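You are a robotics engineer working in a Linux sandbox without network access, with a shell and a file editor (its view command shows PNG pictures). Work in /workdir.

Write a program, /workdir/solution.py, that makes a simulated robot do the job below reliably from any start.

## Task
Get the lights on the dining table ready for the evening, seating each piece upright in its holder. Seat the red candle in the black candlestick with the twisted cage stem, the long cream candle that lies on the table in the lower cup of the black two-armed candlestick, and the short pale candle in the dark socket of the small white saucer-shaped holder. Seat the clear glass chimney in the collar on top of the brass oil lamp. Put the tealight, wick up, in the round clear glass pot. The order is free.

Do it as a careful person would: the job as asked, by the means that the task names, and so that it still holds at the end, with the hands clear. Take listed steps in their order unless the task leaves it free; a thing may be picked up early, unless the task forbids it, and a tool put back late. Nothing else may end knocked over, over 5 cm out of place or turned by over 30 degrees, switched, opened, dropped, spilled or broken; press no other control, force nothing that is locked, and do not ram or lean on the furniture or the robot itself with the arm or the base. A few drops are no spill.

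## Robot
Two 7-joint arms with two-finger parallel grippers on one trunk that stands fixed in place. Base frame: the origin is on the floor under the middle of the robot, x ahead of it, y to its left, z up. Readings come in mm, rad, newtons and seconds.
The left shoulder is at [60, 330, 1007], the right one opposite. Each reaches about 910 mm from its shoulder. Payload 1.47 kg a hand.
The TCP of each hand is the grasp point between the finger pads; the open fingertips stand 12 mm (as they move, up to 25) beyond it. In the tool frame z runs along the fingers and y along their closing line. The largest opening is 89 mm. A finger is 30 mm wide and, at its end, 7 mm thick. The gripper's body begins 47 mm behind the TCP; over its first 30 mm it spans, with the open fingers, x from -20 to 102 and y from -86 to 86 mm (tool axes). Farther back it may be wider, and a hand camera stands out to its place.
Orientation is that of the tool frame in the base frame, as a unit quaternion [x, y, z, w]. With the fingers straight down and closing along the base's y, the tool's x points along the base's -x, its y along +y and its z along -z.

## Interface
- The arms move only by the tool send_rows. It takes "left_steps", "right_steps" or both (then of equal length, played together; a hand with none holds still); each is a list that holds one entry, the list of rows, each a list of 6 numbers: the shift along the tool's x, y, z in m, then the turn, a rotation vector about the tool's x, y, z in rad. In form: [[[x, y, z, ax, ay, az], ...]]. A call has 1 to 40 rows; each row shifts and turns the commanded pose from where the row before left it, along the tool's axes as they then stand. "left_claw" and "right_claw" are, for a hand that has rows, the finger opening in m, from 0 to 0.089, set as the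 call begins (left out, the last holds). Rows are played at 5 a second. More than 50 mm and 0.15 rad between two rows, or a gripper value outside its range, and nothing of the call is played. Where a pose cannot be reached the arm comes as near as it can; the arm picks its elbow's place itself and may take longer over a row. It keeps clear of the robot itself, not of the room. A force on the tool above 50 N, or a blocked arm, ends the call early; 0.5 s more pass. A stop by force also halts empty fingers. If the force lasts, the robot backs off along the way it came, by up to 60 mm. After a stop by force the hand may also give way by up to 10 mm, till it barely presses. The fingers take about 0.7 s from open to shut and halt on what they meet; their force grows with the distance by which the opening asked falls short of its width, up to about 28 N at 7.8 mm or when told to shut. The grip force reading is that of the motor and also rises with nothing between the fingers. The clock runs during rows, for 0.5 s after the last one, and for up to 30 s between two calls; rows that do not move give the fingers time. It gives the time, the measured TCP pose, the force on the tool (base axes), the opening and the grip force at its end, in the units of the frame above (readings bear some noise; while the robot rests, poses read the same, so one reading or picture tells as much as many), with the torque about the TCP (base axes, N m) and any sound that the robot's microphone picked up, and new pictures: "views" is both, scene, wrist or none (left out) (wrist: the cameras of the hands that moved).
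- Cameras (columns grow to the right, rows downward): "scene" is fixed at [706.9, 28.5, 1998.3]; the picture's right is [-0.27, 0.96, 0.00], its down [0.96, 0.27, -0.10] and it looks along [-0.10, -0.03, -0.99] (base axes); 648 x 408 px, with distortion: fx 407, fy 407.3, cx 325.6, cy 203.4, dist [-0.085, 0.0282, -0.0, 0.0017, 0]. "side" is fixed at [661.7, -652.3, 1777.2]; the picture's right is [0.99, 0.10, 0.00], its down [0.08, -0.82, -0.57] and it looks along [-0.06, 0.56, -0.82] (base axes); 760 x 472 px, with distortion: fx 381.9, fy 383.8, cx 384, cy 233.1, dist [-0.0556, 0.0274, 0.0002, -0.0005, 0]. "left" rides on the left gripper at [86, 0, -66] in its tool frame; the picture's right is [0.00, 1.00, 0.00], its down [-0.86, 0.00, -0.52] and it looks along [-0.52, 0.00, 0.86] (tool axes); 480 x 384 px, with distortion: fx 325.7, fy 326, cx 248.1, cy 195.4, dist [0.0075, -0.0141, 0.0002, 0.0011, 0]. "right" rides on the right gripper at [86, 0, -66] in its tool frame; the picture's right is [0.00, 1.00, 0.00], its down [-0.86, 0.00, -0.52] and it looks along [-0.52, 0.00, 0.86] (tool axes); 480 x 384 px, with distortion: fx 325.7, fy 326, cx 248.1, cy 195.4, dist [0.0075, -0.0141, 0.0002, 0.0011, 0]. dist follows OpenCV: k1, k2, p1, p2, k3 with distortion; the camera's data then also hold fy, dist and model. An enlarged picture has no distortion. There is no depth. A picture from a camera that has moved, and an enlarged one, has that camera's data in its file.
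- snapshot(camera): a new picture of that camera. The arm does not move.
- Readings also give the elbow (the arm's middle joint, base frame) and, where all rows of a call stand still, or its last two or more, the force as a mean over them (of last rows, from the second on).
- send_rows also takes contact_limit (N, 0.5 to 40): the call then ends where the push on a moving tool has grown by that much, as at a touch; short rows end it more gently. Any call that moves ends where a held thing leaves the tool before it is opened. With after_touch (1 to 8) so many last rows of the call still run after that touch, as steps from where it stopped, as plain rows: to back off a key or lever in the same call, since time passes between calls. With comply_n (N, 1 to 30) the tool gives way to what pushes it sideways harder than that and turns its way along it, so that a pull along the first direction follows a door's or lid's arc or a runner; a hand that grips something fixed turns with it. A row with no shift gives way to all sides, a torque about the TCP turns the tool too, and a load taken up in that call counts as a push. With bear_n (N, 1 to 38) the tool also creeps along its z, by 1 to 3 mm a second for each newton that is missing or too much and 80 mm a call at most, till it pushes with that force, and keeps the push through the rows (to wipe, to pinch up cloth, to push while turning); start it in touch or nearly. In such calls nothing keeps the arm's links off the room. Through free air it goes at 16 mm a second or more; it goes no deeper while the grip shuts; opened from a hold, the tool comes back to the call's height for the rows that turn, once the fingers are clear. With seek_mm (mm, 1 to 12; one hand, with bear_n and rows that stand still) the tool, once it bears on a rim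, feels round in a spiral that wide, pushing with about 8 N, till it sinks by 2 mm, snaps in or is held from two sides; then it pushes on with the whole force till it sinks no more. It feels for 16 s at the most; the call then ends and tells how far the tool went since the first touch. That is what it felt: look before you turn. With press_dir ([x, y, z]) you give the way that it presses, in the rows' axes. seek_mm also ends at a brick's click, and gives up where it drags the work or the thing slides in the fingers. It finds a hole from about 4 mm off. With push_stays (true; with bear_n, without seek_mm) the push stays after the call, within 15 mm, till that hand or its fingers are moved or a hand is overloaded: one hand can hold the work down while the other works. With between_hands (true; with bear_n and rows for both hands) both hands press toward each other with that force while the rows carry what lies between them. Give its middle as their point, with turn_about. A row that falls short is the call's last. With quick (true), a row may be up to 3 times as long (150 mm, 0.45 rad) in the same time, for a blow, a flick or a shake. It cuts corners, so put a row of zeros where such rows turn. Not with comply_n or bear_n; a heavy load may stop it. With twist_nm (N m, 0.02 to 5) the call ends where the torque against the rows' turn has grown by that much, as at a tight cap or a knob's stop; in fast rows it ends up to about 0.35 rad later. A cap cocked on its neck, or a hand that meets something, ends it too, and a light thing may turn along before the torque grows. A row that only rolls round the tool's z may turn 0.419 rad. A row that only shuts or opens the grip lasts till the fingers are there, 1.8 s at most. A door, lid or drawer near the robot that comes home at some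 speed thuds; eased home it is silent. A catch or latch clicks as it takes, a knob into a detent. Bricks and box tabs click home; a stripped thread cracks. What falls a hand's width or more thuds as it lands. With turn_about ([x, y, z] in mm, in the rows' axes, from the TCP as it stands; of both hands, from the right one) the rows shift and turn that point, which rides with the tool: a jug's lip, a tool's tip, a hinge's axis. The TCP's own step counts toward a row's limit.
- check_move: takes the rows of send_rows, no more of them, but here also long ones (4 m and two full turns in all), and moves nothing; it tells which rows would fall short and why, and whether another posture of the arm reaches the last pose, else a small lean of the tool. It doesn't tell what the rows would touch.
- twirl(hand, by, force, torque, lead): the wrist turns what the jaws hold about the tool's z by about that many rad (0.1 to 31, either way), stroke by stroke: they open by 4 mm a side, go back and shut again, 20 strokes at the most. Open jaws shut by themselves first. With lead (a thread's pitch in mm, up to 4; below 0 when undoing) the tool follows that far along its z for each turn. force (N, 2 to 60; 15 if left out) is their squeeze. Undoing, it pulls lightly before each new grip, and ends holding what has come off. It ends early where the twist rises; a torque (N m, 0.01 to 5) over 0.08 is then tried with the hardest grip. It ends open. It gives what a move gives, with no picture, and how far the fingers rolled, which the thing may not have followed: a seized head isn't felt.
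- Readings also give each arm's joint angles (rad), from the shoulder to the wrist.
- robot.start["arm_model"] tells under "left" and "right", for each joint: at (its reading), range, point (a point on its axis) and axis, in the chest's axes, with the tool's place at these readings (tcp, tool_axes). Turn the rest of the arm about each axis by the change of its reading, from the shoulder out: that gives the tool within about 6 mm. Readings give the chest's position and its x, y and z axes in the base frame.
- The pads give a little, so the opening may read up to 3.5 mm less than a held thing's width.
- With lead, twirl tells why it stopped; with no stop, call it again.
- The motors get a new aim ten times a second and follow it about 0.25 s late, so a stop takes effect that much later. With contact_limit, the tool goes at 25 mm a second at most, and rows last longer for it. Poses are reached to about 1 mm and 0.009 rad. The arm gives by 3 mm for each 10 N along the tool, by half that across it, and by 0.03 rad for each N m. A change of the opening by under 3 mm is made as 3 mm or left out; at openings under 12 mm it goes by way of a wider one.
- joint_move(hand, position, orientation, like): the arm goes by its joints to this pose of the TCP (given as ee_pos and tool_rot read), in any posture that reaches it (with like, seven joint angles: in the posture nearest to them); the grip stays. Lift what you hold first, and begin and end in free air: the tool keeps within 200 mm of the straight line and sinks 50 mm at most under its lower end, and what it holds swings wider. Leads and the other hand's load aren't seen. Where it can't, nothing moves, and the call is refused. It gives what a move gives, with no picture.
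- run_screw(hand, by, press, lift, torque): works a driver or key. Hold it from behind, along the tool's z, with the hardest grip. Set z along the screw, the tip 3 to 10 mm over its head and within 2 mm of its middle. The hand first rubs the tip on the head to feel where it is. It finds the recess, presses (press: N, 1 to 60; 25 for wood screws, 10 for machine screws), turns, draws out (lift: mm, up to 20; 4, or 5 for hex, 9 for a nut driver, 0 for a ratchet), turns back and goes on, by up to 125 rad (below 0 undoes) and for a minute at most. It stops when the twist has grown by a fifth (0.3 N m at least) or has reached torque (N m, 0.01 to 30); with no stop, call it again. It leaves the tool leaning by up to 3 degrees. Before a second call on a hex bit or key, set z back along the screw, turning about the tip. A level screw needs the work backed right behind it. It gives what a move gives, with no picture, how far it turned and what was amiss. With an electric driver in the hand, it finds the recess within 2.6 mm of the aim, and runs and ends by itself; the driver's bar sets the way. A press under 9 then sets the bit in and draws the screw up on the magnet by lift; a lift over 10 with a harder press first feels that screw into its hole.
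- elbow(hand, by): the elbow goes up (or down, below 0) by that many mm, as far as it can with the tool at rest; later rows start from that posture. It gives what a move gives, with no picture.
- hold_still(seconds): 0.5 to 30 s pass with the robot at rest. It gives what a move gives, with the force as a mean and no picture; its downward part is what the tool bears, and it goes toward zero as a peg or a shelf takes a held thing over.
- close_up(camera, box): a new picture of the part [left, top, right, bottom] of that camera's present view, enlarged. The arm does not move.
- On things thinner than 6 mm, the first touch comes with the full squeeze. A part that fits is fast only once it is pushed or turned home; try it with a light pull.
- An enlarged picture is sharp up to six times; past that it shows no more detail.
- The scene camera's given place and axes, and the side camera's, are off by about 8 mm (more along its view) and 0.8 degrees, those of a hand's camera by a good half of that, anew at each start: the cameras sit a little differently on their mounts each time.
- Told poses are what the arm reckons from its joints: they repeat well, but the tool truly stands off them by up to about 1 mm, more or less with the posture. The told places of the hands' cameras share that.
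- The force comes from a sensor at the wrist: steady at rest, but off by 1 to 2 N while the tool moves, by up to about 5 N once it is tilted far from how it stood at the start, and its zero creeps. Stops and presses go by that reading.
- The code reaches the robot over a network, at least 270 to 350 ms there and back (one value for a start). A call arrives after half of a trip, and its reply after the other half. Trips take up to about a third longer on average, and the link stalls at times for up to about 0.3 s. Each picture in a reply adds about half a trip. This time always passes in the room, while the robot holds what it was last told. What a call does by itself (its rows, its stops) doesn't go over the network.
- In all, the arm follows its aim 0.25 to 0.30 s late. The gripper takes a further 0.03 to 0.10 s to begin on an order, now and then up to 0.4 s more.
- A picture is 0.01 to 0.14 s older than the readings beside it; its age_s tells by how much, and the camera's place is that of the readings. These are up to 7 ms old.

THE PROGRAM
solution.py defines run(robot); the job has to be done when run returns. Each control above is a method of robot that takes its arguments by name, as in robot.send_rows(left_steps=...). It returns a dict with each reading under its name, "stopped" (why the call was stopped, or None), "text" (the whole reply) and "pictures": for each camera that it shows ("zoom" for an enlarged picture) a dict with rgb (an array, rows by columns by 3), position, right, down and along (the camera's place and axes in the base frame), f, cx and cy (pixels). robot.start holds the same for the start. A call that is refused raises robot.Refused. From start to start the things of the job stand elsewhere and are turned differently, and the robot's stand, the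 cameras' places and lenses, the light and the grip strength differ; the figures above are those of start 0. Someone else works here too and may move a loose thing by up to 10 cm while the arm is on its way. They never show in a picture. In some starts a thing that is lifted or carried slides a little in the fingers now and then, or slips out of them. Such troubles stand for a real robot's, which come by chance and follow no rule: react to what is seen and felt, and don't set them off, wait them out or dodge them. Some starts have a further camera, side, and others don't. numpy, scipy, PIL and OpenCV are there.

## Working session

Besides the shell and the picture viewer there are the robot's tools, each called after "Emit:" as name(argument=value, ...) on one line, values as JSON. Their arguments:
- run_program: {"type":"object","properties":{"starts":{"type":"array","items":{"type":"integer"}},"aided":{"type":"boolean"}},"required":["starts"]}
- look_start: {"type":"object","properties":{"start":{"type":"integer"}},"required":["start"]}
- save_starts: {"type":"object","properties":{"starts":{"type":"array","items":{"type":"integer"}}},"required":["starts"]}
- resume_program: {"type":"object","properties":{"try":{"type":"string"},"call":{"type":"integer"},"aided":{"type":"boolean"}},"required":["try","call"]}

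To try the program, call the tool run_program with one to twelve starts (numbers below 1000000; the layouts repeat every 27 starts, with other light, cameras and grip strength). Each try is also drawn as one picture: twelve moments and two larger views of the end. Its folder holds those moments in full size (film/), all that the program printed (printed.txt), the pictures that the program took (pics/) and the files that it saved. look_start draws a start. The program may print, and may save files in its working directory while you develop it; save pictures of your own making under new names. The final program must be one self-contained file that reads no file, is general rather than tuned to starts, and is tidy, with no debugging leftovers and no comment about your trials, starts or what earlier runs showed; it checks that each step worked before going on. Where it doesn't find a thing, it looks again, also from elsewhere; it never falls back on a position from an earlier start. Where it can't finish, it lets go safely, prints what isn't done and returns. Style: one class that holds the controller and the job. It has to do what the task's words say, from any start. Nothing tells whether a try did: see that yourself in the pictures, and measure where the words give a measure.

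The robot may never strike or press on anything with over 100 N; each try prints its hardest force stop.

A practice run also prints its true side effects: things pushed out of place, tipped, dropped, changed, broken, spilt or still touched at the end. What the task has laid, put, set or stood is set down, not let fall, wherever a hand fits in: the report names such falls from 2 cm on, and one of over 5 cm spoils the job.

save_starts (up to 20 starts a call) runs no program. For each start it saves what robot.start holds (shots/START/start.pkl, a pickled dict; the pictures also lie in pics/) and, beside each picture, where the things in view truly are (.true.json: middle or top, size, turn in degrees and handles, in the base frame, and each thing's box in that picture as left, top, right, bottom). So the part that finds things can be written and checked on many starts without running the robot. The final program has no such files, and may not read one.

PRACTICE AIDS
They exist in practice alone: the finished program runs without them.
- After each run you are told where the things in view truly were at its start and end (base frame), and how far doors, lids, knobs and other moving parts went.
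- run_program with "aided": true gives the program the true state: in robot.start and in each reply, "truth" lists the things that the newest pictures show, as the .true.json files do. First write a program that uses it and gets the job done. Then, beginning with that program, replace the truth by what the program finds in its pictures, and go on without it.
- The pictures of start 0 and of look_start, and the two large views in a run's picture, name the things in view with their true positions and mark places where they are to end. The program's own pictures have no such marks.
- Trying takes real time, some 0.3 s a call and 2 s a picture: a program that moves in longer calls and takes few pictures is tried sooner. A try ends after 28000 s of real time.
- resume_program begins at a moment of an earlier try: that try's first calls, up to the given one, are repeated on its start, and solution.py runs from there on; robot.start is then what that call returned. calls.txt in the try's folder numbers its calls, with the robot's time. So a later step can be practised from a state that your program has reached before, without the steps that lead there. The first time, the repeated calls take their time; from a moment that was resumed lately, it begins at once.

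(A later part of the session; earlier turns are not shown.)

```bash
cd /workdir && ls && cat mode.txt && wc -l src/* && diff -r src src_v34 | head -400
```

```text
__pycache__
a.txt
b.txt
base.py
build.py
cal.py
cal0.pkl
cal2.py
core.py
core_bg.py
core_v20.py
core_v21.py
dev.py
drops.txt
dstat.py
e1.py
ed.py
final.py
fing.py
fing2.py
mc.py
mj.py
mlib.py
mode.txt
mont.py
mset.py
off.py
pics
prof.py
rec.py
replay.py
rp.py
runs
shots
show.py
showlog.py
solution.py
solution_v23.py
solution_v30.py
solution_v34.py
src
src_v23
src_v30
src_v34
start0
states.pkl
stub.py
t1.py
t10.py
t11.py
t12.py
t13.py
t14.py
t15.py
t16.py
t17.py
t18.py
t19.py
t2.py
t20.py
t21.py
t22.py
t23.py
t24.py
t25.py
t26.py
t27.py
t28.py
t29.py
t3.py
t30.py
t31.py
t32.py
t33.py
t34.py
t35.py
t36.py
t37.py
t38.py
t39.py
t4.py
t40.py
t41.py
t42.py
t43.py
t44.py
t45.py
t46.py
t5.py
t6.py
t7.py
t8.py
t9.py
tab.py
v
Tilt
   160 src/0head.py
   240 src/1kin.py
    94 src/2move.py
    98 src/3a_view.py
   141 src/3b_cal.py
   368 src/3c_find.py
   135 src/3d_survey.py
   265 src/4plan.py
   278 src/5job.py
  1779 total
diff -r src/0head.py src_v34/0head.py
24d23
< POT_TILT = 0.6  # how far the pot is tilted, in rad, to topple a tealight that stands on its edge in it
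61,63c60,62
< PALE, WAX, BRIGHT, METAL, MIRROR, RED, BLACK, DARK, BRASS, GLASS, THICK_GLASS, THROUGH_GLASS = range(12)
< STEPS = np.array([(0, 0, 1.8), (0, 0, 1.8), (0, 2.2, 0), (-2.2, 0, 2.2), (0, 0, -1.8), (3, -3, 0), (-2.5, 1.7, 0),
<                   (-4, 0, 0), (0, 0, 0), (-11, 0, 0), (-5, 0, 0), (11, 0, 0)], np.float32)
---
> PALE, WAX, BRIGHT, METAL, GREY, MIRROR, RED, BLACK, DARK, BRASS, GLASS, THICK_GLASS, THROUGH_GLASS = range(13)
> STEPS = np.array([(0, 0, 1.8), (0, 0, 1.8), (0, 2.2, 0), (-2.2, 0, 2.2), (-2.2, 0, 2.2), (2.2, 0, -2.2), (3, -3, 0),
>                   (-2.5, 1.7, 0), (-4, 0, 0), (0, 0, 0), (-11, 0, 0), (-5, 0, 0), (11, 0, 0)], np.float32)
78c77
<     "tealight": [(None, [(18, 0), (18, 15)], 0)],
---
>     "tealight": [(GREY, [(18, 0), (18, 15)], 0)],
88,89c87
<         "tealight": [(BRIGHT, 17, 15, -4, -4, 2), (METAL, 18, 0, 4, 4, 2),
<                      (PALE, 18, 15, 0, -30, 1), (PALE, 18, 0, -99, 0, 2), (MIRROR, 18, 0, 99, 0, 2)]}
---
>         "tealight": [(BRIGHT, 17, 15, -4, -4, 2), (METAL, 18, 0, 4, 4, 2), (MIRROR, 18, 0, 99, 0, 2)]}
93,95d90
< 
< # Level offsets from a seat, at which a piece is looked for.
< AROUND = np.array(list(product(np.arange(-36, 37, 3.0), np.arange(-36, 37, 3.0), [0])))
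diff -r src/3c_find.py src_v34/3c_find.py
196c196
<         """The best-looking place of a thing within a rectangle of the table or in the pot: (score, thing)."""
---
>         """The best-looking place of a thing on the table within a rectangle: (score, thing)."""
208,209d207
<         if name == "tealight" and "pot" in self.things:
<             places = np.vstack([places, self.seat_of(name) + AROUND[np.linalg.norm(AROUND, axis=1) < 38]])
266c264
<         return edges[np.isin(edges[:, 7], (PALE, MIRROR)) == (rest == LYING)] if name == "tealight" else edges
---
>         return edges[np.isin(edges[:, 7], (GREY, MIRROR)) == (rest == LYING)] if name == "tealight" else edges
diff -r src/3d_survey.py src_v34/3d_survey.py
56c56,58
<         seat = self.seat_of(name)
---
>         seat, length = self.seat_of(name), PIECES[name]["length"]
>         steps = np.array(list(product(np.arange(-33, 34, 3.0), repeat=2))) @ np.eye(3)[:2]
>         feet, axes = np.tile(seat, (len(steps), 1)), unit(UP + steps * 1.5 / length * (name != "tealight"))
58,60c60
<             thing = self.find(name, views, seat, hand)[1]
<             return thing if thing and self.in_holder(name, thing) else None
<         feet, axes = np.tile(seat, (len(AROUND), 1)), unit(UP + 1.5 * AROUND / PIECES[name]["length"])
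---
>             feet += steps
65c65
<         score, seen, thing = self.refine(name, dict(guess, axis=axes[best]), views, hand, loose=True)
---
>         score, seen, thing = self.refine(name, dict(guess, foot=feet[best], axis=axes[best]), views, hand, loose=True)
72c72
<         if self.in_holder(name, thing) and thing["axis"][2] > np.cos(np.radians(8)):
---
>         if self.in_holder(name, thing) and thing["axis"][2] > np.cos(np.radians(15 if name == "tealight" else 8)):
diff -r src/4plan.py src_v34/4plan.py
108,117c108,109
<     @staticmethod
<     def swung(pose, pivot, twist):
<         """A tool pose turned about a point."""
<         return pivot + turned(twist) @ (pose[0] - pivot), turned(twist) @ pose[1]
< 
<     def plan_pinching(self, moves):
<         """(cost, style of pinch, joint angles, move) for the best of these moves of the pot, or None.
< 
<         A move is (hand, cost, shift, twist about the pot's middle after the shift).
<         """
---
>     def plan_drawing(self):
>         """(cost, hand, style of pinch, joint angles, shift) to bring the pot nearer to a shoulder, or None."""
119,124c111,114
<         inside = ["tealight"] if self.in_holder("tealight", self.things["tealight"]) else []
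<         for move in moves:
<             hand, extra, shift, twist = move
<             middle = self.things["pot"]["foot"] + shift + HOLDERS["pot"]["rim"] / 2 * UP
<             track = middle + np.linspace(-0.5, 0.5, 4)[:, None] * HOLDERS["pot"]["rim"] * turned(twist)[:, 2]
<             if self.distance_to(self.standing("pot", *inside), track).min() < 64:
---
>         for hand, turn in product(HANDS, (0, -0.6, 0.6)):
>             shift = -POT_SHIFT * heading(self.bearing(hand, "pot") + turn)
>             track = self.things["pot"]["foot"] + shift + np.linspace(0, HOLDERS["pot"]["rim"], 4)[:, None] * UP
>             if self.distance_to(self.standing("pot"), track).min() < 64:
131,134c121,123
<                 ends = [(tcp + way, axes) for way in (60 * UP, shift, shift + 60 * UP)]
<                 ends.append(self.swung(ends[1], middle, twist))
<                 if np.isfinite(price) and all(self.line_is_free(hand, near, (tcp, axes), end, **room) for end in ends):
<                     plans.append((price + extra, style, near, move))
---
>                 if np.isfinite(price) and all(self.line_is_free(hand, near, (tcp, axes), (tcp + way, axes), **room)
>                                               for way in (60 * UP, shift, shift + 60 * UP)):
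>                     plans.append((price + 5 * abs(turn), hand, style, near, shift))
209,226d197
<     @staticmethod
<     def relay_styles(name, thing):
<         """Groups of ways to take a piece for putting it down elsewhere, each group with a cost.
< 
<         A tealight on its edge is stood up at once if it can be, and else first put down facing another way.
<         """
<         length, headings = PIECES[name]["length"], np.radians(np.arange(-120, 121, 8))
<         if rest_of(thing) == STANDING:
<             return [(0, list(product(np.radians([22, 30, 40, 55, 70, 85]), [max(length - 35, 5)], headings)))]
<         if rest_of(thing) == UPTURNED:
<             return [(0, list(product(np.radians([28, 33]), [6], headings)))]
<         if name == "tealight":
<             return [(0, list(product(np.radians([25, 33, 40]), [length / 2], [np.pi]))),
<                     (20, list(product(np.radians([12, 0, -15, -30]), [length / 2], [0, np.pi])))]
<         alongs = [110, 140] if name == "chimney" else length * np.array([0.5, 0.33, 0.67, 0.16, 0.84])
<         return [(0, [(lean, along, np.pi * (lean < 0))
<                      for lean, along in product(np.radians([5, 20, 40, -5, -20, -40]), alongs)])]
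< 
228a200,210
>         length, headings = PIECES[name]["length"], np.radians(np.arange(-120, 121, 8))
>         if rest_of(thing) == STANDING:
>             styles = list(product(np.radians([22, 30, 40, 55, 70, 85]), [max(length - 35, 5)], headings))
>         elif rest_of(thing) == UPTURNED:
>             styles = list(product(np.radians([28, 33]), [6], headings))
>         elif name == "tealight":
>             styles = list(product(np.radians([25, 33, 40]), [length / 2], [np.pi]))
>         else:
>             alongs = [110, 140] if name == "chimney" else length * np.array([0.5, 0.33, 0.67, 0.16, 0.84])
>             styles = [(lean, along, np.pi * (lean < 0))
>                       for lean, along in product(np.radians([5, 20, 40, -5, -20, -40]), alongs)]
230c212
<         for hand, (extra, styles) in product(HANDS, self.relay_styles(name, thing)):
---
>         for hand in HANDS:
235c217
<                 plans.append((extra + taking[0] + rest[0], hand, *taking[1:]))
---
>                 plans.append((taking[0] + rest[0], hand, *taking[1:]))
diff -r src/5job.py src_v34/5job.py
37,40c37
<         """Open the fingers on a load that is to rest in this pose, and draw them away.
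< 
<         The tealight is still short of the pot's floor, so the grip on it is eased first, lest it be flicked.
<         """
---
>         """Open the fingers on a load that rests in this pose, and draw them away."""
44,45c41
<         for play in (-2, 1.2, 8) if name == "tealight" else (PLAY,):
<             self.set_fingers(hand, load["width"] + play)
---
>         self.set_fingers(hand, load["width"] + (8 if name == "tealight" else PLAY))
145c141
<             raise RuntimeError(f"the {name} is not upright in its holder")
---
>             raise RuntimeError(f"the {name} leans in its holder")
157,159c153,155
<     def move_pot(self, moves):
<         """Take the pot by its wall, make the best of these moves with it, and set it down level."""
<         plan = self.plan_pinching(moves)
---
>     def draw_pot(self):
>         """Take the pot by its wall and set it down a little nearer, so that a hand can reach deep into it."""
>         plan = self.plan_drawing()
161,162c157,158
<             raise RuntimeError("no hand can move the pot")
<         _, style, joints, (hand, _, shift, twist) = plan
---
>             raise RuntimeError("the pot cannot be brought nearer")
>         _, hand, style, joints, shift = plan
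172,175c168
<         if not self.shift(hand, [(6 * UP, 2), (shift, 4)], contact_limit=12) and twist.any():
<             level, middle = self.pose(hand), pot["foot"] + shift + HOLDERS["pot"]["rim"] / 2 * UP
<             self.glide(hand, self.swung(level, middle, twist), row=5, contact_limit=12)
<             self.glide(hand, level, row=3)
---
>         self.shift(hand, [(6 * UP, 2), (shift, 4)], contact_limit=12)
180,196c173
<         views = [self.photograph(hand), *self.overview()]
<         self.relocate("pot", views, hand)
<         if twist.any():
<             self.confirm("tealight", views, hand)
< 
<     def draw_pot(self):
<         """Set the pot a little nearer, so that a hand can reach deep into it."""
<         self.move_pot([(hand, 5 * abs(turn), -POT_SHIFT * heading(self.bearing(hand, "pot") + turn), np.zeros(3))
<                        for hand, turn in product(HANDS, (0, -0.6, 0.6))])
< 
<     def tilt_pot(self):
<         """Make a tealight that stands on its edge in the pot fall on its bottom."""
<         tealight = self.things["tealight"]
<         self.setbacks["tealight"] += 1
<         if rest_of(tealight) != LYING:
<             raise RuntimeError("the tealight lies upside down in the pot")
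<         self.move_pot([(hand, 0, 24 * UP, POT_TILT * np.cross(tealight["axis"], UP)) for hand in HANDS])
---
>         self.relocate("pot", [self.photograph(hand), *self.overview()], hand)
205,207d181
<         if upset and self.in_holder(name, thing):
<             self.tilt_pot()
<             return
```

```bash
cd /workdir && cat src/0head.py src/5job.py
```

```text
"""Seat three candles, a lamp chimney and a tealight in their holders.

Lengths are in mm and in the base frame unless a name says otherwise. A thing's
pose is the middle of its foot and the direction of its axis, from foot to top.
"""
from contextlib import suppress
from itertools import product

import cv2
import numpy as np
from scipy.optimize import least_squares
from scipy.sparse.csgraph import dijkstra
from scipy.spatial.transform import Rotation

UP = np.array([0.0, 0.0, 1.0])
HANDS = ("left", "right")
OTHER = {"left": "right", "right": "left"}
MOST_SETBACKS = 6
PLAY = 17.0  # how much wider than a piece the fingers are opened round it
LIFT = 46.0  # how far a piece is lifted straight up from the table
SAG = 50.0  # how far a piece that is taken standing may slide down in the fingers unseen
PINCH_GAP = 26.0  # the opening of the fingers astride the pot's wall
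POT_SHIFT = 30.0  # how far a pot that is out of reach may be brought nearer
POT_TILT = 0.6  # how far the pot is tilted, in rad, to topple a tealight that stands on its edge in it
POSE = ("foot", "axis", "way")
STANDING, LYING, UPTURNED = 1, 0, -1
REST = np.array([0.0, -0.55, 0.0, 1.35, 0.0, 1.75, 0.0])
JOINT_WEIGHT = np.array([1.0, 1.2, 1.0, 1.0, 0.6, 0.6, 0.35])

# The hand camera's nominal place and axes (right, down, along) in the tool frame.
LENS = np.array([86.4, 0.0, -66.3])
LENS_AXES = np.array([[0.0, 1.0, 0.0], [-0.85599, 0.0, -0.517], [-0.517, 0.0, 0.85599]]).T
MOUNT_SPREAD = np.array([4.0, 4.0, 6.0, 0.006, 0.006, 0.006])
POSE_SPREAD = np.array([0.6, 0.6, 0.6, 0.0015, 0.0015, 0.0015])

# Each piece: its holder, length, largest radius and width where it is gripped; the ways in which it can rest,
# the likeliest first; and the height of its middle and the slope of its axis when it lies.
CANDLE = dict(radius=11.0, width=22.0, rests=(LYING, STANDING), lying=(11.0, 0.0))
PIECES = {
    "chimney": dict(holder="lamp", length=170.0, radius=35.0, width=46.0, rests=(STANDING, LYING), lying=(26.0, -0.03)),
    "short candle": dict(CANDLE, holder="saucer", length=130.0),
    "red candle": dict(CANDLE, holder="twisted stick", length=200.0),
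    "cream candle": dict(CANDLE, holder="twin stick", length=200.0),
    "tealight": dict(holder="pot", length=15.0, radius=18.5, width=37.0, rests=(STANDING, UPTURNED, LYING),
                     lying=(18.5, 0.0)),
}

# Each holder: the heights of its seat and of the rim round it, and the upright
# cylinders (radius, bottom, top) that enclose it.
HOLDERS = {
    "lamp": dict(seat=140.0, rim=152.0, bulk=[(57, 0, 113), (62, 113, 143), (36, 143, 167)]),
    "saucer": dict(seat=12.0, rim=36.5, bulk=[(80, 0, 44)]),
    "twisted stick": dict(seat=235.0, rim=252.5, bulk=[(71, 0, 25), (34, 25, 225), (57, 225, 253)]),
    "twin stick": dict(seat=246.0, rim=262.5, bulk=[(14, 25, 238), (43, 238, 263)]),
    "pot": dict(seat=8.0, rim=90.0, bulk=[(61, 0, 90)]),
}
TWIN_FOOT, TWIN_HIGH = 59.1, 94.9  # from the lower cup, along the stick's own direction

# Kinds of edge, and for each how the logarithm of (red, green, blue) steps from outside to inside,
# scaled so that a clear edge gives 1. Wax is a pale thing that may be seen against any background.
PALE, WAX, BRIGHT, METAL, MIRROR, RED, BLACK, DARK, BRASS, GLASS, THICK_GLASS, THROUGH_GLASS = range(12)
STEPS = np.array([(0, 0, 1.8), (0, 0, 1.8), (0, 2.2, 0), (-2.2, 0, 2.2), (0, 0, -1.8), (3, -3, 0), (-2.5, 1.7, 0),
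                  (-4, 0, 0), (0, 0, 0), (-11, 0, 0), (-5, 0, 0), (11, 0, 0)], np.float32)

# The visible parts of each thing, as turned shapes: kind of edge, profile of (radius, height), offset from the axis.
# A part without a kind only hides what is behind it.
SHAPES = {
    "saucer": [(PALE, [(55.2, 11)], 0), (DARK, [(15.6, 12), (15.6, 36.5)], 0)],
    "twisted stick": [(BLACK, [(56.5, 240.5)], 0), (BLACK, [(70, 1.5)], 0),
                      (None, [(8, 10), (30, 150), (8, 240)], 0)],
    "twin stick": [(BLACK, [(42.5, 250)], 0), (BLACK, [(68, 1.5)], TWIN_FOOT), (BLACK, [(42.5, 438)], TWIN_HIGH),
                   (None, [(6, 50), (6, 250)], 0), (None, [(6, 50), (6, 438)], TWIN_HIGH)],
    "lamp": [(DARK, [(54, 0), (54, 3)], 0), (DARK, [(52, 58), (56, 86), (40, 112)], 0),
             (BRASS, [(34.5, 135), (34.5, 152)], 0), (BRASS, [(31, 152)], 0), (BRASS, [(6.5, 145), (6.5, 162)], 0)],
    "red candle": [(RED, [(10.5, 0), (10.5, 200)], 0)],
    "cream candle": [(PALE, [(10.5, 0), (10.5, 200)], 0)],
    "short candle": [(PALE, [(10.8, 0.5), (10.8, 123), (8, 130)], 0)],
    "tealight": [(None, [(18, 0), (18, 15)], 0)],
    "pot": [(GLASS, [(48, 0), (60, 90)], 0)],
    "chimney": [(THICK_GLASS, [(26.5, 0), (26.5, 15), (35, 43), (18.5, 92), (18, 170)], 0)],
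}
# The score from which a thing counts as found, in the order of looking: what is plain to see comes first.
CLEAR = {"saucer": 0.5, "twisted stick": 0.45, "twin stick": 0.45, "lamp": 0.42, "red candle": 0.6,
         "cream candle": 0.75, "short candle": 0.75, "tealight": 0.6, "pot": 0.42, "chimney": 0.52}
# Further rims: kind, radius, height, the slopes of the faces below and above, and how many of them face the camera.
RIMS = {"pot": [(THROUGH_GLASS, 57.5, 90, 0.135, 0.135, 2), (THROUGH_GLASS, 45, 8, 0.135, 0.135, 0)],
        "chimney": [(THROUGH_GLASS, 17, 170, 0, 0, 2), (THROUGH_GLASS, 25.5, 0, 0, 0, 0)],
        "tealight": [(BRIGHT, 17, 15, -4, -4, 2), (METAL, 18, 0, 4, 4, 2),
                     (PALE, 18, 15, 0, -30, 1), (PALE, 18, 0, -99, 0, 2), (MIRROR, 18, 0, 99, 0, 2)]}

# The slides of a long piece in the fingers that are looked for: down its axis, across it, and swung.
SLIDES = np.array(list(product(np.arange(-36, 57, 2), np.arange(-12, 13, 3), np.arange(-20, 21) * 0.03, [0], [0])))

# Level offsets from a seat, at which a piece is looked for.
AROUND = np.array(list(product(np.arange(-36, 37, 3.0), np.arange(-36, 37, 3.0), [0])))

# Survey views for the left hand, mirrored for the right: camera place, aim on the table, roll in degrees.
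SURVEY = [((560, 180, 1350), (830, 200), 0), ((560, 120, 1160), (650, 140), -45), ((600, 330, 1160), (640, 330), 0),
          ((600, 340, 1160), (640, 350), 50), ((450, 380, 1130), (680, 310), 0)]
# How far those views are shifted for a first, second and third look.
SURVEY_SHIFTS = [(0, 0, 0), (70, -120, 50), (50, 100, 70)]
# Space that is kept out of until the things on the table have been found.
UNSEEN = [[(480, -2000, 0), (2000, 2000, 960)], [(730, -2000, 0), (2000, 2000, 1230)]]


def unit(v):
    v = np.asarray(v, float)
    return v / np.maximum(np.linalg.norm(v, axis=-1, keepdims=True), 1e-9)


def turned(rotvec):
    return Rotation.from_rotvec(rotvec).as_matrix()


def heading(angle):
    return np.array([np.cos(angle), np.sin(angle), 0.0])


def tool_frame(z, x):
    z = unit(z)
    x = unit(x - z * np.dot(x, z))
    return np.column_stack([x, np.cross(z, x), z])


def rest_of(thing):
    rise = thing["axis"][2]
    return STANDING if rise > 0.7 else UPTURNED if rise < -0.7 else LYING


def hangs(name, thing):
    """Whether a piece is long and stands, so that it is gripped from the side and then hangs from the fingers."""
    return name != "tealight" and rest_of(thing) == STANDING


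def fingertip(gap):
    """How far the fingertips stand beyond the TCP at this opening."""
    return np.interp(gap, [0, 22, 37, 54, 70, 89], [25.0, 25.0, 24.2, 22.0, 18.3, 12.0])


class TableLights:
    """The controller of the two arms and the job of seating the pieces."""

    def __init__(self, robot):
        self.robot = robot
        self.state = dict(robot.start)
        self.random = np.random.default_rng(0)
        self.arms = {hand: self.read_arm(hand) for hand in HANDS}
        self.table = 760.0
        self.table_edge = 480.0
        self.things = {}
        self.held = {hand: None for hand in HANDS}
        self.bias = {hand: (np.zeros(3), np.eye(3)) for hand in HANDS}
        self.mounts = {camera: np.zeros(6) for camera in (*HANDS, "scene")}
        self.edges = {name: self.edge_points(name) for name in SHAPES}
        self.handled = set()
        self.seated = set()
        self.doubted = set(CLEAR)
        self.setbacks = dict.fromkeys(PIECES, 0)
        self.lenses = {camera: self.make_view(camera, robot.start["pictures"][camera]) for camera in self.mounts}

    # ---------------------------------------------------------------- the job

    def take(self, name, hand, style, joints):
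        """Grip a piece and lift it; gives False, with the hand clear, if the piece has been moved meanwhile."""
        def grasp():
            return self.grasp(name, self.things[name], style)

        width = PIECES[name]["width"]
        self.set_fingers(hand, width + PLAY)
        self.travel_to(hand, self.hover(name, self.things[name], grasp()), joints)
        views = self.overview()
        self.watch(views)
        if self.relocate(name, [self.photograph(hand), *views], hand):
            return False
        self.glide_freely(hand, self.hover(name, self.things[name], grasp(), 0.45))
        if self.relocate(name, [self.photograph(hand)], hand):
            self.withdraw(hand)
            return False
        self.glide_freely(hand, self.hover(name, self.things[name], grasp(), 0.1), row=5)
        if self.glide(hand, grasp(), row=1.5, contact_limit=4):
            if np.linalg.norm(self.pose(hand)[0] - grasp()[0]) > 6:
                raise RuntimeError(f"the fingers were stopped short of the {name}")
            self.shift(hand, [(2.5 * UP, 2.5)])
        self.set_fingers(hand, 0)
        if not 0.7 * width < self.gap(hand) < width + 8:
            self.set_fingers(hand, width + PLAY)
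            self.doubted.add(name)
            raise RuntimeError(f"the fingers did not get the {name}")
        load = self.load_in(name, self.things[name], self.pose(hand))
        self.held[hand] = dict(load, foot=load["foot"] * (1, 0, 1), axis=unit(load["axis"] * (1, 0, 1)),
                               width=self.gap(hand))
        self.handled.add(name)
        self.shift(hand, [(6 * UP, 3), ((LIFT - 6 + load["sag"]) * UP, 10)])
        return True

    def release(self, hand, thing):
        """Open the fingers on a load that is to rest in this pose, and draw them away.

        The tealight is still short of the pot's floor, so the grip on it is eased first, lest it be flicked.
        """
        load, self.held[hand] = self.held[hand], None
        name = load["name"]
        self.things[name] = thing
        for play in (-2, 1.2, 8) if name == "tealight" else (PLAY,):
            self.set_fingers(hand, load["width"] + play)
        tcp, axes = self.pose(hand)
        away = UP if name == "tealight" or rest_of(thing) == LYING else -axes[:, 2]
        self.shift(hand, [(20 * away, 5), (75 * away, 12)])

    def lay_down(self, hand):
        """Put the load on a free part of the table."""
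        load = self.held[hand]
        plan = self.plan_rest(hand, load, self.joints(hand))
        if not plan:
            raise RuntimeError(f"there is no place to put the {load['name']} down")
        _, thing, (tcp, axes), joints = plan
        self.travel_to(hand, (tcp + (LIFT + load["sag"]) * UP, axes), joints)
        if self.shift(hand, [((10 - LIFT - load["sag"]) * UP, 4), (-15 * UP, 1.5)], contact_limit=3):
            self.shift(hand, [(1.5 * UP, 1.5)])
        self.release(hand, thing)

    def lower(self, hand):
        """Lower the load till it or the hand bears on something; gives how far its foot then is over its seat."""
        name = self.held[hand]["name"]
        height = self.carried(hand)["foot"][2] - self.seat_of(name)[2]
        quick = max(height - 45, 0)
        if not self.shift(hand, [(-quick * UP, 4), ((quick - height - 9) * UP, 1.5)], contact_limit=3):
            self.shift(hand, [((height + 9) * UP, 5)], contact_limit=8)
            raise RuntimeError(f"the {name} meets no seat")
        return self.carried(hand)["foot"][2] - self.seat_of(name)[2]

    def side_view(self, hand, name):
        """An enlarged view from a hand of a holder's top and the space over it."""
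        return self.photograph(hand, [self.seat_of(name) + height * UP + corner
                                      for height in (-15, PIECES[name]["length"] + 55) for corner in 70 * self.ring(8)])

    def line_up(self, hand, angle):
        """Bring a long piece upright just over its socket, by eye; gives the tool's pose for that."""
        load = self.held[hand]
        name = load["name"]
        for _ in range(5):
            if not self.measure(hand, [self.photograph(hand), self.side_view(OTHER[hand], name)]):
                raise RuntimeError(f"the {name} and its holder are not seen together")
            tcp, axes = self.over_rim(load, angle, 14 if name == "chimney" else 8)
            off = self.carried(hand)["foot"] - self.carried(hand, (tcp, axes))["foot"]
            if np.hypot(*off[:2]) < 3.5 and abs(off[2]) < 5 and self.carried(hand)["axis"][2] > 0.9993:
                return tcp, axes
            if off[2] < 0:
                self.shift(hand, [(-off[2] * UP, 5)], contact_limit=8)
            self.glide_freely(hand, (tcp + 12 * UP * (np.hypot(*off[:2]) > 15), axes), row=5)
        raise RuntimeError(f"the {name} does not line up with its holder")

    def insert(self, hand, angle):
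        """Lower a long piece to its seat, trying again a little aside where it meets the rim."""
        load = self.held[hand]
        holder, way = HOLDERS[PIECES[load["name"]]["holder"]], heading(angle)
        for ahead, aside in ((0, 0), (0, 0), (1, 0), (-1, 0), (0, 1), (0, -1)):
            tcp, axes = self.line_up(hand, angle)
            self.glide_freely(hand, (tcp + 2 * (ahead * way + aside * np.cross(UP, way)), axes), row=2)
            if self.lower(hand) < 0.55 * (holder["rim"] - holder["seat"]):
                return
            self.shift(hand, [(max(self.over_rim(load, angle, 8)[0][2] - self.pose(hand)[0][2], 4) * UP, 3)])
        raise RuntimeError(f"the {load['name']} does not go into its holder")

    def seat(self, hand):
        """Seat the load in its holder and see that it stands there; leaves it held if the holder has moved."""
        load, watcher = self.held[hand], OTHER[hand]
        name = load["name"]
        holder = PIECES[name]["holder"]
        plan = self.plan_seating(hand, load, self.joints(hand))
        if not plan:
            self.setbacks[name] += 1
            self.lay_down(hand)
            return
        _, angle, joints = plan
        self.travel_to(hand, self.before_rim(load, angle), joints)
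        views = self.overview()
        self.watch(views)
        if self.relocate(holder, [self.photograph(hand), *views], hand):
            return
        self.glide_freely(hand, self.over_rim(load, angle, 28 + load["sag"]))
        if name == "tealight":
            if self.relocate(holder, [self.photograph(hand)], hand):
                return
            self.glide_freely(hand, self.over_rim(load, angle, 10))
            if self.lower(hand) > 45:
                raise RuntimeError("the hand does not get deep enough into the pot")
        else:
            self.travel(watcher, self.plan_watching(hand, angle))
            self.insert(hand, angle)
        self.shift(hand, [((2 if name == "tealight" else 1) * UP, 1)])
        self.release(hand, dict(foot=self.seat_of(name), axis=UP, way=UP))
        others = self.overview() if name == "tealight" else [self.side_view(watcher, name)]
        self.confirm(name, [self.photograph(hand), *others], hand)

    def confirm(self, name, views, hand):
        """See that a piece stands upright in its holder."""
        thing = self.find_in_holder(name, views, hand)
        if not thing:
            self.doubted.add(name)
            raise RuntimeError(f"the {name} is not seen in its holder")
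        self.put(name, thing)
        self.judge(name)
        if name not in self.seated:
            raise RuntimeError(f"the {name} is not upright in its holder")

    def withdraw(self, hand):
        """Draw a hand that is close to something back to where there is room."""
        tcp, axes = self.pose(hand)
        if self.clearance(hand, self.joints(hand))[0] > 25:
            return
        ends = [(tcp + 80 * unit(way), axes) for way in (UP, UP - axes[:, 2], -axes[:, 2])]
        joints, cost = self.inverse(hand, *map(np.array, zip(*ends)), [self.joints(hand)] * len(ends))
        room = np.where(np.isfinite(cost), self.clearance(hand, joints), -np.inf)
        self.glide(hand, ends[0 if self.held[hand] else room.argmax()], row=5, contact_limit=8)

    def move_pot(self, moves):
        """Take the pot by its wall, make the best of these moves with it, and set it down level."""
        plan = self.plan_pinching(moves)
        if not plan:
            raise RuntimeError("no hand can move the pot")
        _, style, joints, (hand, _, shift, twist) = plan
        self.set_fingers(hand, PINCH_GAP)
        tcp, axes = self.pinch(*style)
        self.travel_to(hand, (tcp + 60 * UP, axes), joints)
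        if self.relocate("pot", [self.photograph(hand), *self.overview()], hand):
            return
        self.glide_freely(hand, self.pinch(*style), row=3)
        self.set_fingers(hand, 0)
        self.handled.add("pot")
        tcp, pot = self.pose(hand)[0], self.things["pot"]
        if not self.shift(hand, [(6 * UP, 2), (shift, 4)], contact_limit=12) and twist.any():
            level, middle = self.pose(hand), pot["foot"] + shift + HOLDERS["pot"]["rim"] / 2 * UP
            self.glide(hand, self.swung(level, middle, twist), row=5, contact_limit=12)
            self.glide(hand, level, row=3)
        self.shift(hand, [((tcp - self.pose(hand)[0]) * UP, 1.5)])
        self.put("pot", dict(pot, foot=pot["foot"] + (self.pose(hand)[0] - tcp) * (1, 1, 0)))
        self.set_fingers(hand, PINCH_GAP)
        self.shift(hand, [(60 * UP, 6)])
        views = [self.photograph(hand), *self.overview()]
        self.relocate("pot", views, hand)
        if twist.any():
            self.confirm("tealight", views, hand)

    def draw_pot(self):
        """Set the pot a little nearer, so that a hand can reach deep into it."""
        self.move_pot([(hand, 5 * abs(turn), -POT_SHIFT * heading(self.bearing(hand, "pot") + turn), np.zeros(3))
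                       for hand, turn in product(HANDS, (0, -0.6, 0.6))])

    def tilt_pot(self):
        """Make a tealight that stands on its edge in the pot fall on its bottom."""
        tealight = self.things["tealight"]
        self.setbacks["tealight"] += 1
        if rest_of(tealight) != LYING:
            raise RuntimeError("the tealight lies upside down in the pot")
        self.move_pot([(hand, 0, 24 * UP, POT_TILT * np.cross(tealight["axis"], UP)) for hand in HANDS])

    def pick_up(self, name):
        """Take a piece so that it can be seated, or else move it to where it can be taken so."""
        for hand in HANDS:
            self.park(hand)
        self.watch(self.overview())
        thing = self.things[name]
        upset = name == "tealight" and rest_of(thing) != STANDING
        if upset and self.in_holder(name, thing):
            self.tilt_pot()
            return
        plan, relay = None if upset else self.plan_direct(name, thing), None
        if not plan or (plan[0] > 4 and rest_of(thing) == LYING):
            relay = self.plan_relay(name, thing)
            if relay and plan and relay[0] > plan[0] - 1:
                relay = None
        if plan or relay:
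            _, hand, style, joints = relay or plan
            if self.take(name, hand, style, joints) and relay:
                self.setbacks[name] += 1
                self.lay_down(hand)
        elif name == "tealight" and "pot" not in self.handled and not self.can_seat(name):
            self.draw_pot()
        else:
            self.setbacks[name] += MOST_SETBACKS // 2
            raise RuntimeError(f"no hand can take the {name} and seat it")

    def step(self, name):
        """Bring one piece a step nearer to its seat."""
        wanted = {name, PIECES[name]["holder"]}
        hand = next((hand for hand, load in self.held.items() if load), None)
        if hand and self.held[hand]["name"] != name:
            self.lay_down(hand)
        elif self.doubted & wanted:
            self.look_around(wanted)
            if self.doubted & wanted:
                self.setbacks[name] = MOST_SETBACKS
                raise RuntimeError("not found: " + ", ".join(self.doubted & wanted))
        elif hand:
            self.park(OTHER[hand])
            self.seat(hand)
        else:
            self.pick_up(name)

    def attempt(self, action, *arguments):
        """Carry out an action; gives False, with the hands drawn back, if it goes wrong."""
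        try:
            action(*arguments)
            return True
        except RuntimeError as trouble:
            print("Setback:", trouble)
        for hand in HANDS:
            with suppress(RuntimeError):
                self.withdraw(hand)
        return False

    def let_go(self):
        """Put down whatever is still held, and take both hands clear."""
        for hand in HANDS:
            for _ in range(4):
                if self.held[hand]:
                    self.attempt(self.park, OTHER[hand])
                    self.attempt(self.lay_down, hand)
        for hand in HANDS:
            self.attempt(self.park, hand)

    def run(self):
        if self.attempt(self.look_around, CLEAR):
            for _ in range(2):
                for name in PIECES:
                    self.setbacks[name] = 0
                    for _ in range(4 * MOST_SETBACKS):
                        if name not in self.seated and self.setbacks[name] < MOST_SETBACKS:
                            if not self.attempt(self.step, name):
                                self.setbacks[name] += 1
        self.let_go()
        left = [name for name in PIECES if name not in self.seated]
        print("Not seated: " + ", ".join(left) if left else "All five pieces are seated.")


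def run(robot):
    TableLights(robot).run()
```

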